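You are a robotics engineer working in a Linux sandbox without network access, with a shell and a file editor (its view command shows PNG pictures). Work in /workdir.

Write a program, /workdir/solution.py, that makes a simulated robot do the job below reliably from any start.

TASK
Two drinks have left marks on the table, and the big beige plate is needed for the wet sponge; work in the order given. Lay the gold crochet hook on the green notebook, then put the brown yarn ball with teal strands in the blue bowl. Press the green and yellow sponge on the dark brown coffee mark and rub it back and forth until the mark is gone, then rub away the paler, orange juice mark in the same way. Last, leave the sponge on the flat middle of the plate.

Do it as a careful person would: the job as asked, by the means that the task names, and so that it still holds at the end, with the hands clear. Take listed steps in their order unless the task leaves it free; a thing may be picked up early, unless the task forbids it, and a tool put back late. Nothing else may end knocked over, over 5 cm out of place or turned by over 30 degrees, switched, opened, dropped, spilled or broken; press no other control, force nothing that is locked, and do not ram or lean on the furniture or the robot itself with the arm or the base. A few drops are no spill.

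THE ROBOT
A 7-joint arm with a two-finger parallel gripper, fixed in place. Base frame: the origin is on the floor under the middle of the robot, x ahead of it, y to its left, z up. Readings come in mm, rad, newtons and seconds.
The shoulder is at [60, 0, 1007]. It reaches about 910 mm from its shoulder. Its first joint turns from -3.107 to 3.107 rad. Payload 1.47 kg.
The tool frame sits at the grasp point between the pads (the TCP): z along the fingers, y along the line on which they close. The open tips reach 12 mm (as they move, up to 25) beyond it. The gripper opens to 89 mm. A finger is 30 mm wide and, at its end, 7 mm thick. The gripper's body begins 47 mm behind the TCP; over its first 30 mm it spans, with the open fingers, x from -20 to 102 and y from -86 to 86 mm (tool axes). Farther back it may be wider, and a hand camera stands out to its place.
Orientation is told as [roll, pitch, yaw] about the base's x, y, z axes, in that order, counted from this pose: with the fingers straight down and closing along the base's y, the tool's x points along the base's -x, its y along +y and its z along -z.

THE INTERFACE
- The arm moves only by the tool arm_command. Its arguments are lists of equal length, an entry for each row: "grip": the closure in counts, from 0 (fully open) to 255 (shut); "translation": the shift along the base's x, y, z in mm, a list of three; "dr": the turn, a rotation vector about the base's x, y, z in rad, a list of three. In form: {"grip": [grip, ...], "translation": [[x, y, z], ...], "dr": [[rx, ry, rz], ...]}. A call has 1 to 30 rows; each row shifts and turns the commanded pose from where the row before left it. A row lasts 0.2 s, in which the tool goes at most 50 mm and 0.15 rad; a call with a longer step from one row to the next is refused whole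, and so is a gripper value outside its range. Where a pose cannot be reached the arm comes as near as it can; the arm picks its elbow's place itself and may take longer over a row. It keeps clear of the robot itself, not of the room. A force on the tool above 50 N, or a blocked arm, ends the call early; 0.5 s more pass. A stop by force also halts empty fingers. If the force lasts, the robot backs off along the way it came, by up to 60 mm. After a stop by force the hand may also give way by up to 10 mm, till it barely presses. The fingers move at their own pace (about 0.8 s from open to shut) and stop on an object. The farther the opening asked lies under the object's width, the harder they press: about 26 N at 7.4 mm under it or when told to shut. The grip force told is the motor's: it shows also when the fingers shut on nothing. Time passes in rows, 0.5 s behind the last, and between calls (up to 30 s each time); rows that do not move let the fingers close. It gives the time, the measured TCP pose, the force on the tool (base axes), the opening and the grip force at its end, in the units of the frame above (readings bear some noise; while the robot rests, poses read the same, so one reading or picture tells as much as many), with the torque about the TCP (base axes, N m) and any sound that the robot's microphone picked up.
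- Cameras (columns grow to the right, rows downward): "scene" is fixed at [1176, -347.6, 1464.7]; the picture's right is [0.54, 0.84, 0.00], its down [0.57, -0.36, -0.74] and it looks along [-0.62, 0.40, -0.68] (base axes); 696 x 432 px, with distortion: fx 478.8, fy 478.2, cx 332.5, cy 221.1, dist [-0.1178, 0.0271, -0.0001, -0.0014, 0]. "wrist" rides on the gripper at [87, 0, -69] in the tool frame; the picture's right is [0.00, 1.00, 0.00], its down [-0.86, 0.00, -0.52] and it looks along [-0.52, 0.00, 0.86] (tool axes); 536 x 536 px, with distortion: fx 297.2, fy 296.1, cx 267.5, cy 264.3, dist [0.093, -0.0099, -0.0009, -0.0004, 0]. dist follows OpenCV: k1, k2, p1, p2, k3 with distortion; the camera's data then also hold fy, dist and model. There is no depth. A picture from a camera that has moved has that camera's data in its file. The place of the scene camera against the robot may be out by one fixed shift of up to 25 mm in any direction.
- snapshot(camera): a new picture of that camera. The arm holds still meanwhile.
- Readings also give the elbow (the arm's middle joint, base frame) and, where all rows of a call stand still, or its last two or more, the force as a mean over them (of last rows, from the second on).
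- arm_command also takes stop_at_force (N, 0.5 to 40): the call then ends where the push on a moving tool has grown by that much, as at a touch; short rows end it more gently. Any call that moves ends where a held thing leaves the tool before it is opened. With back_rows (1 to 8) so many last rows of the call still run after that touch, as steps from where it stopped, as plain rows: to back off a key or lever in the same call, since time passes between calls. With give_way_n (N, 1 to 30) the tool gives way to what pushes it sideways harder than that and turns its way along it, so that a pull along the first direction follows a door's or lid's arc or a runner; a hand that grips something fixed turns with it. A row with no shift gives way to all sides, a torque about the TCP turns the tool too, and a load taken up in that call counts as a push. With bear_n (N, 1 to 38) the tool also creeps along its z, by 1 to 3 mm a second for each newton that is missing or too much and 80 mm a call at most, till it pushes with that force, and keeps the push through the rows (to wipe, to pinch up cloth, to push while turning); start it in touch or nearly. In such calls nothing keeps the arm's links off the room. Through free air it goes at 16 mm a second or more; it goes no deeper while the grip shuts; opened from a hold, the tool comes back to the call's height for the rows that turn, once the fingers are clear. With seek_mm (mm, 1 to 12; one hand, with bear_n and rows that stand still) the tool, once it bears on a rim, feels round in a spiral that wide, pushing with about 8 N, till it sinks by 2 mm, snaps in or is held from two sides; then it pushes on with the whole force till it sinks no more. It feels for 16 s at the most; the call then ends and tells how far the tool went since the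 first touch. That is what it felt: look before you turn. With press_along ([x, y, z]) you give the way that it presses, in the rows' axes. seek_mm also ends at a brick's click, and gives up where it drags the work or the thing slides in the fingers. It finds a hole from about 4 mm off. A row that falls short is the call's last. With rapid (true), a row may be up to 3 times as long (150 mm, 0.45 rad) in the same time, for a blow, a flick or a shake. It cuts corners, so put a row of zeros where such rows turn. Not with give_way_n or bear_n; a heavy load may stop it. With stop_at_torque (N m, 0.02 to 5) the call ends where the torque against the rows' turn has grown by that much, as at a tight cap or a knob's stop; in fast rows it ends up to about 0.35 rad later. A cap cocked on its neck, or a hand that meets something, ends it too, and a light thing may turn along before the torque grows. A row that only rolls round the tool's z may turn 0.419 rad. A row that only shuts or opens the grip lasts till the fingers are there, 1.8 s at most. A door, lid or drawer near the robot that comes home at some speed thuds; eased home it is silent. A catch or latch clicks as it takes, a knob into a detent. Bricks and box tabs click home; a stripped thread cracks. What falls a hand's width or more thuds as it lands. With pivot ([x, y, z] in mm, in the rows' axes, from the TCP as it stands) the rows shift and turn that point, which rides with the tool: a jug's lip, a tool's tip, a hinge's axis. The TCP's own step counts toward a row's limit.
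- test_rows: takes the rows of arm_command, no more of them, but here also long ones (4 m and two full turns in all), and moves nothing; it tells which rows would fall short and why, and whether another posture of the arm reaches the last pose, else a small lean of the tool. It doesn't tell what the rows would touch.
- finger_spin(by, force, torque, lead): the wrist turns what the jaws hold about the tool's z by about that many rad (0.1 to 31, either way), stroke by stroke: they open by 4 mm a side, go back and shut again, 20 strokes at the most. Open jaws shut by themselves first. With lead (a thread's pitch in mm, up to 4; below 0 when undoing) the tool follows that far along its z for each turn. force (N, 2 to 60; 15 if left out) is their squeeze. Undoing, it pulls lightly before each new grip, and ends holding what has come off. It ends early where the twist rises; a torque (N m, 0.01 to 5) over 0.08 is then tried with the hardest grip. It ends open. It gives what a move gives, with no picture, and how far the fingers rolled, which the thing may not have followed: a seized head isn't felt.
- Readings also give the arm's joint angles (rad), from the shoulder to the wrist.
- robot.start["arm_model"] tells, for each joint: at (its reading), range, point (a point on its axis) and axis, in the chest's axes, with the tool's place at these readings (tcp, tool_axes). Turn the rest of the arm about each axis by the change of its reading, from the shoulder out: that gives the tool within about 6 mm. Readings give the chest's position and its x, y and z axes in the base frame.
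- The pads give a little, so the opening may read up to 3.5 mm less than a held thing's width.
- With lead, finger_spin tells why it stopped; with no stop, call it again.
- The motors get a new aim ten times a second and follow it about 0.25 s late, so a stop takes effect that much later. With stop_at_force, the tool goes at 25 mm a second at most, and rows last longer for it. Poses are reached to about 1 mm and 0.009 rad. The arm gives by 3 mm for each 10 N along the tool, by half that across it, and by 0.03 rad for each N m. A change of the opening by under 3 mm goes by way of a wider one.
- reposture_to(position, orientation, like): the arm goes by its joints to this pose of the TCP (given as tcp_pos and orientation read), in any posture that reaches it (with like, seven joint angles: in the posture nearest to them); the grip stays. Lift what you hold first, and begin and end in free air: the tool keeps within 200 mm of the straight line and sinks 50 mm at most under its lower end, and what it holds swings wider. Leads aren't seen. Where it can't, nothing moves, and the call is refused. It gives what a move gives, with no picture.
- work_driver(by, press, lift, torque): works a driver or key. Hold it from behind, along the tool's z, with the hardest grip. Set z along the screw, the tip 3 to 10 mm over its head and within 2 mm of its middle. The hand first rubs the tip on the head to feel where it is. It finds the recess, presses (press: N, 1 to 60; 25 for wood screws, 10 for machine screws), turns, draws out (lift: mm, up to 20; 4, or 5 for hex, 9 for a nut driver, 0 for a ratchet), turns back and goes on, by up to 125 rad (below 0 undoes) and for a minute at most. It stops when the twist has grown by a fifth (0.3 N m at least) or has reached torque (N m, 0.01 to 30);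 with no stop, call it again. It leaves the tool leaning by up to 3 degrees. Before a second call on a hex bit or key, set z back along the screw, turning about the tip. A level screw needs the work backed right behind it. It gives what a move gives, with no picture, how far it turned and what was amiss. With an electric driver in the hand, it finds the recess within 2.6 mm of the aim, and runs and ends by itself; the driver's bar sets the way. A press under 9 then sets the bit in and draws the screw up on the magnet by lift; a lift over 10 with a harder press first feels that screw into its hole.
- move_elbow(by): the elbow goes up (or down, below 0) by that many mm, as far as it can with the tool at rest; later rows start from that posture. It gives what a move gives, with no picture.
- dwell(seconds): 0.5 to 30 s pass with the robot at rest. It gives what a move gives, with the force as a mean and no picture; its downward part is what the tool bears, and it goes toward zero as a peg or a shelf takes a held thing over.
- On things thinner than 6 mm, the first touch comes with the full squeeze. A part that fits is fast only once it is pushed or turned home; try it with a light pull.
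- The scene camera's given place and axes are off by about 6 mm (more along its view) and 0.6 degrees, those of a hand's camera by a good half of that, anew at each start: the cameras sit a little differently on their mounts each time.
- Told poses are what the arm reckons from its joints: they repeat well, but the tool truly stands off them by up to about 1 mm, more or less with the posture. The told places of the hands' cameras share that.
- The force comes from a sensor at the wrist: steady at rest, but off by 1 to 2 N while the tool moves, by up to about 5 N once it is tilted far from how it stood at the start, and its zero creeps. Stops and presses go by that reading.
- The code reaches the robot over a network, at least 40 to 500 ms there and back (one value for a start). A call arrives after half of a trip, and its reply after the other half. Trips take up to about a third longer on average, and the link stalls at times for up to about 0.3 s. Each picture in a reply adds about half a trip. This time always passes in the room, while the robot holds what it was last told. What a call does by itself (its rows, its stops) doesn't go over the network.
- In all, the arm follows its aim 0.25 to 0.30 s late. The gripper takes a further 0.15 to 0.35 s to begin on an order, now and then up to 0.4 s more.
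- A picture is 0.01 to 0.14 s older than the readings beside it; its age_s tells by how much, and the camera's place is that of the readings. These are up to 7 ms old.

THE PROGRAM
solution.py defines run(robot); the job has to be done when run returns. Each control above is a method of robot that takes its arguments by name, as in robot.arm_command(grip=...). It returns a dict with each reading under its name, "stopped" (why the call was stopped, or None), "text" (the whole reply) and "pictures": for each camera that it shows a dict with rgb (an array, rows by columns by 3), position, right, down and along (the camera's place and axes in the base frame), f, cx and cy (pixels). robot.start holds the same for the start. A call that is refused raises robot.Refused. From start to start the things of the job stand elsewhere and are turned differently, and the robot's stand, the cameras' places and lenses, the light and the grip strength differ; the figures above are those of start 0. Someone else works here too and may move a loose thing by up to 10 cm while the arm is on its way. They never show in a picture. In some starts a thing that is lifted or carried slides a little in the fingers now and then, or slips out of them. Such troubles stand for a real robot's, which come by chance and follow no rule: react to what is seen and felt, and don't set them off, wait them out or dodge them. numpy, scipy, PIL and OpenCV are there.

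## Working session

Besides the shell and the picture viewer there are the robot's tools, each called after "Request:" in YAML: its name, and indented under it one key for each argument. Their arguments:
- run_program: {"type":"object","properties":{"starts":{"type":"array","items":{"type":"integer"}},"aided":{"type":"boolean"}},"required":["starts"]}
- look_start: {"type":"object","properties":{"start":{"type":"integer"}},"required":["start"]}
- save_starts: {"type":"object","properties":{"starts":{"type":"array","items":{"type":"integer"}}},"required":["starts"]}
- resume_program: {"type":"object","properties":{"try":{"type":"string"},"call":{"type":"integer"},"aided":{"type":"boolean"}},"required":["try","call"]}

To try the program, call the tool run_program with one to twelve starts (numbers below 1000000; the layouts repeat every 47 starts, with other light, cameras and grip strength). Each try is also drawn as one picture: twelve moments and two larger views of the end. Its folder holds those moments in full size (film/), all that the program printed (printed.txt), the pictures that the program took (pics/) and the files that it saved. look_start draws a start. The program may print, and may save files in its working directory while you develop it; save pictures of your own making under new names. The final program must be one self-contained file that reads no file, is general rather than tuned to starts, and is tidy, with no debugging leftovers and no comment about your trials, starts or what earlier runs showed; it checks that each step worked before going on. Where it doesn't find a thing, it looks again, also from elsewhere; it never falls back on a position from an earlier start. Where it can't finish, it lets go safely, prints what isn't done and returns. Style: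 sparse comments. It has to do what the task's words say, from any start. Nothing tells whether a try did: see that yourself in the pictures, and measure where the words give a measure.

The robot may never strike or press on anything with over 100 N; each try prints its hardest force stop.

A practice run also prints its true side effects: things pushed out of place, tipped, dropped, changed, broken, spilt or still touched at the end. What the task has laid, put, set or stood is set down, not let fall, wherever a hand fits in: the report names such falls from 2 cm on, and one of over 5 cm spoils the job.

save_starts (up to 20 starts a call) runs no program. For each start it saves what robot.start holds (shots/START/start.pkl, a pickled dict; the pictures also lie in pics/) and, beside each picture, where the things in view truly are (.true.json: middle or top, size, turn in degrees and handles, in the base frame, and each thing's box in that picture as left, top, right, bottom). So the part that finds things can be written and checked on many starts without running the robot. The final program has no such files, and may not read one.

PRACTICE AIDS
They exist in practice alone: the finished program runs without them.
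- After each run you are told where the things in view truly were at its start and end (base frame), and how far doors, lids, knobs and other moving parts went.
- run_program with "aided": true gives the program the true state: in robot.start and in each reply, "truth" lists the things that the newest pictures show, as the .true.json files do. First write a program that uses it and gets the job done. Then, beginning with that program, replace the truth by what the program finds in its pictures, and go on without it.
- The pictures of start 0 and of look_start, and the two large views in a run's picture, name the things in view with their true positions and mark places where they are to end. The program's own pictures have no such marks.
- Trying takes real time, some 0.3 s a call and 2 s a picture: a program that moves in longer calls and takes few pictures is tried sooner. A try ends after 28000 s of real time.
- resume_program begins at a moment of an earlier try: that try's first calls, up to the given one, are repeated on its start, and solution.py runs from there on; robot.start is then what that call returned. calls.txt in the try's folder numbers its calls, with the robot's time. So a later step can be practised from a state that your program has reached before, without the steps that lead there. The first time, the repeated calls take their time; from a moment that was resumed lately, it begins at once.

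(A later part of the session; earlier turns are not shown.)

View /workdir/viz/a.png

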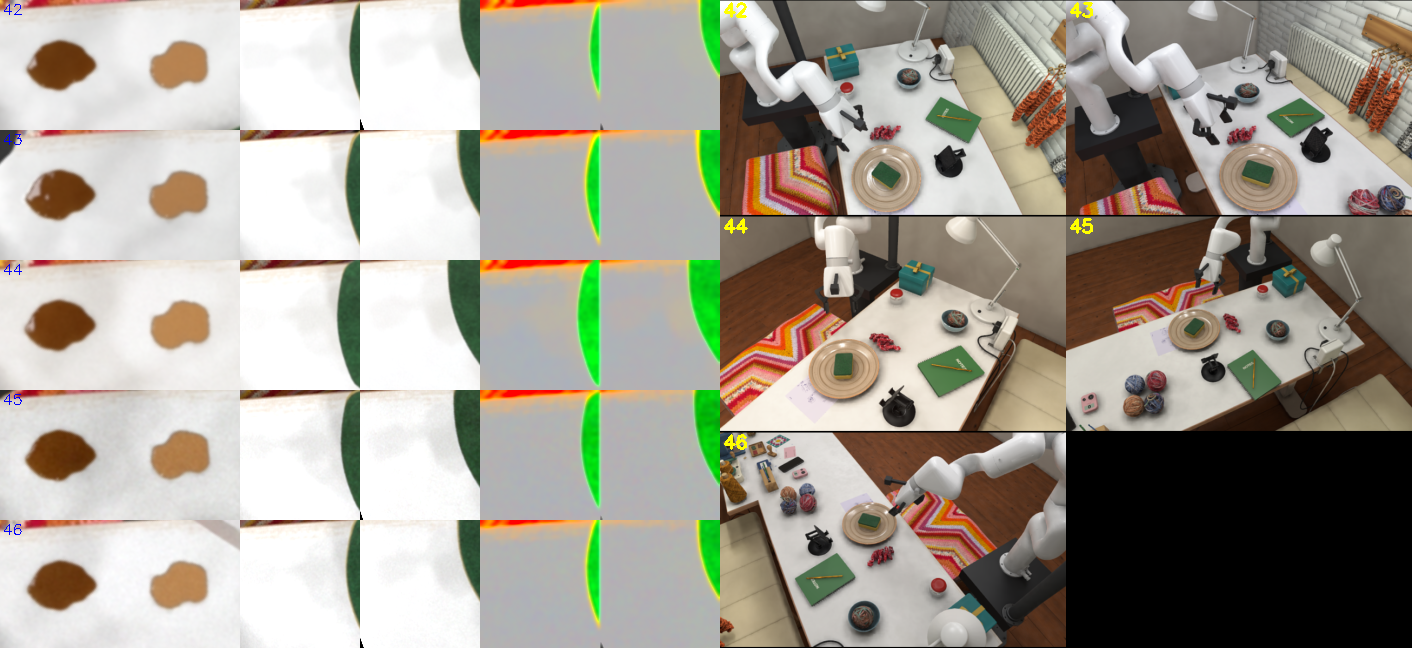

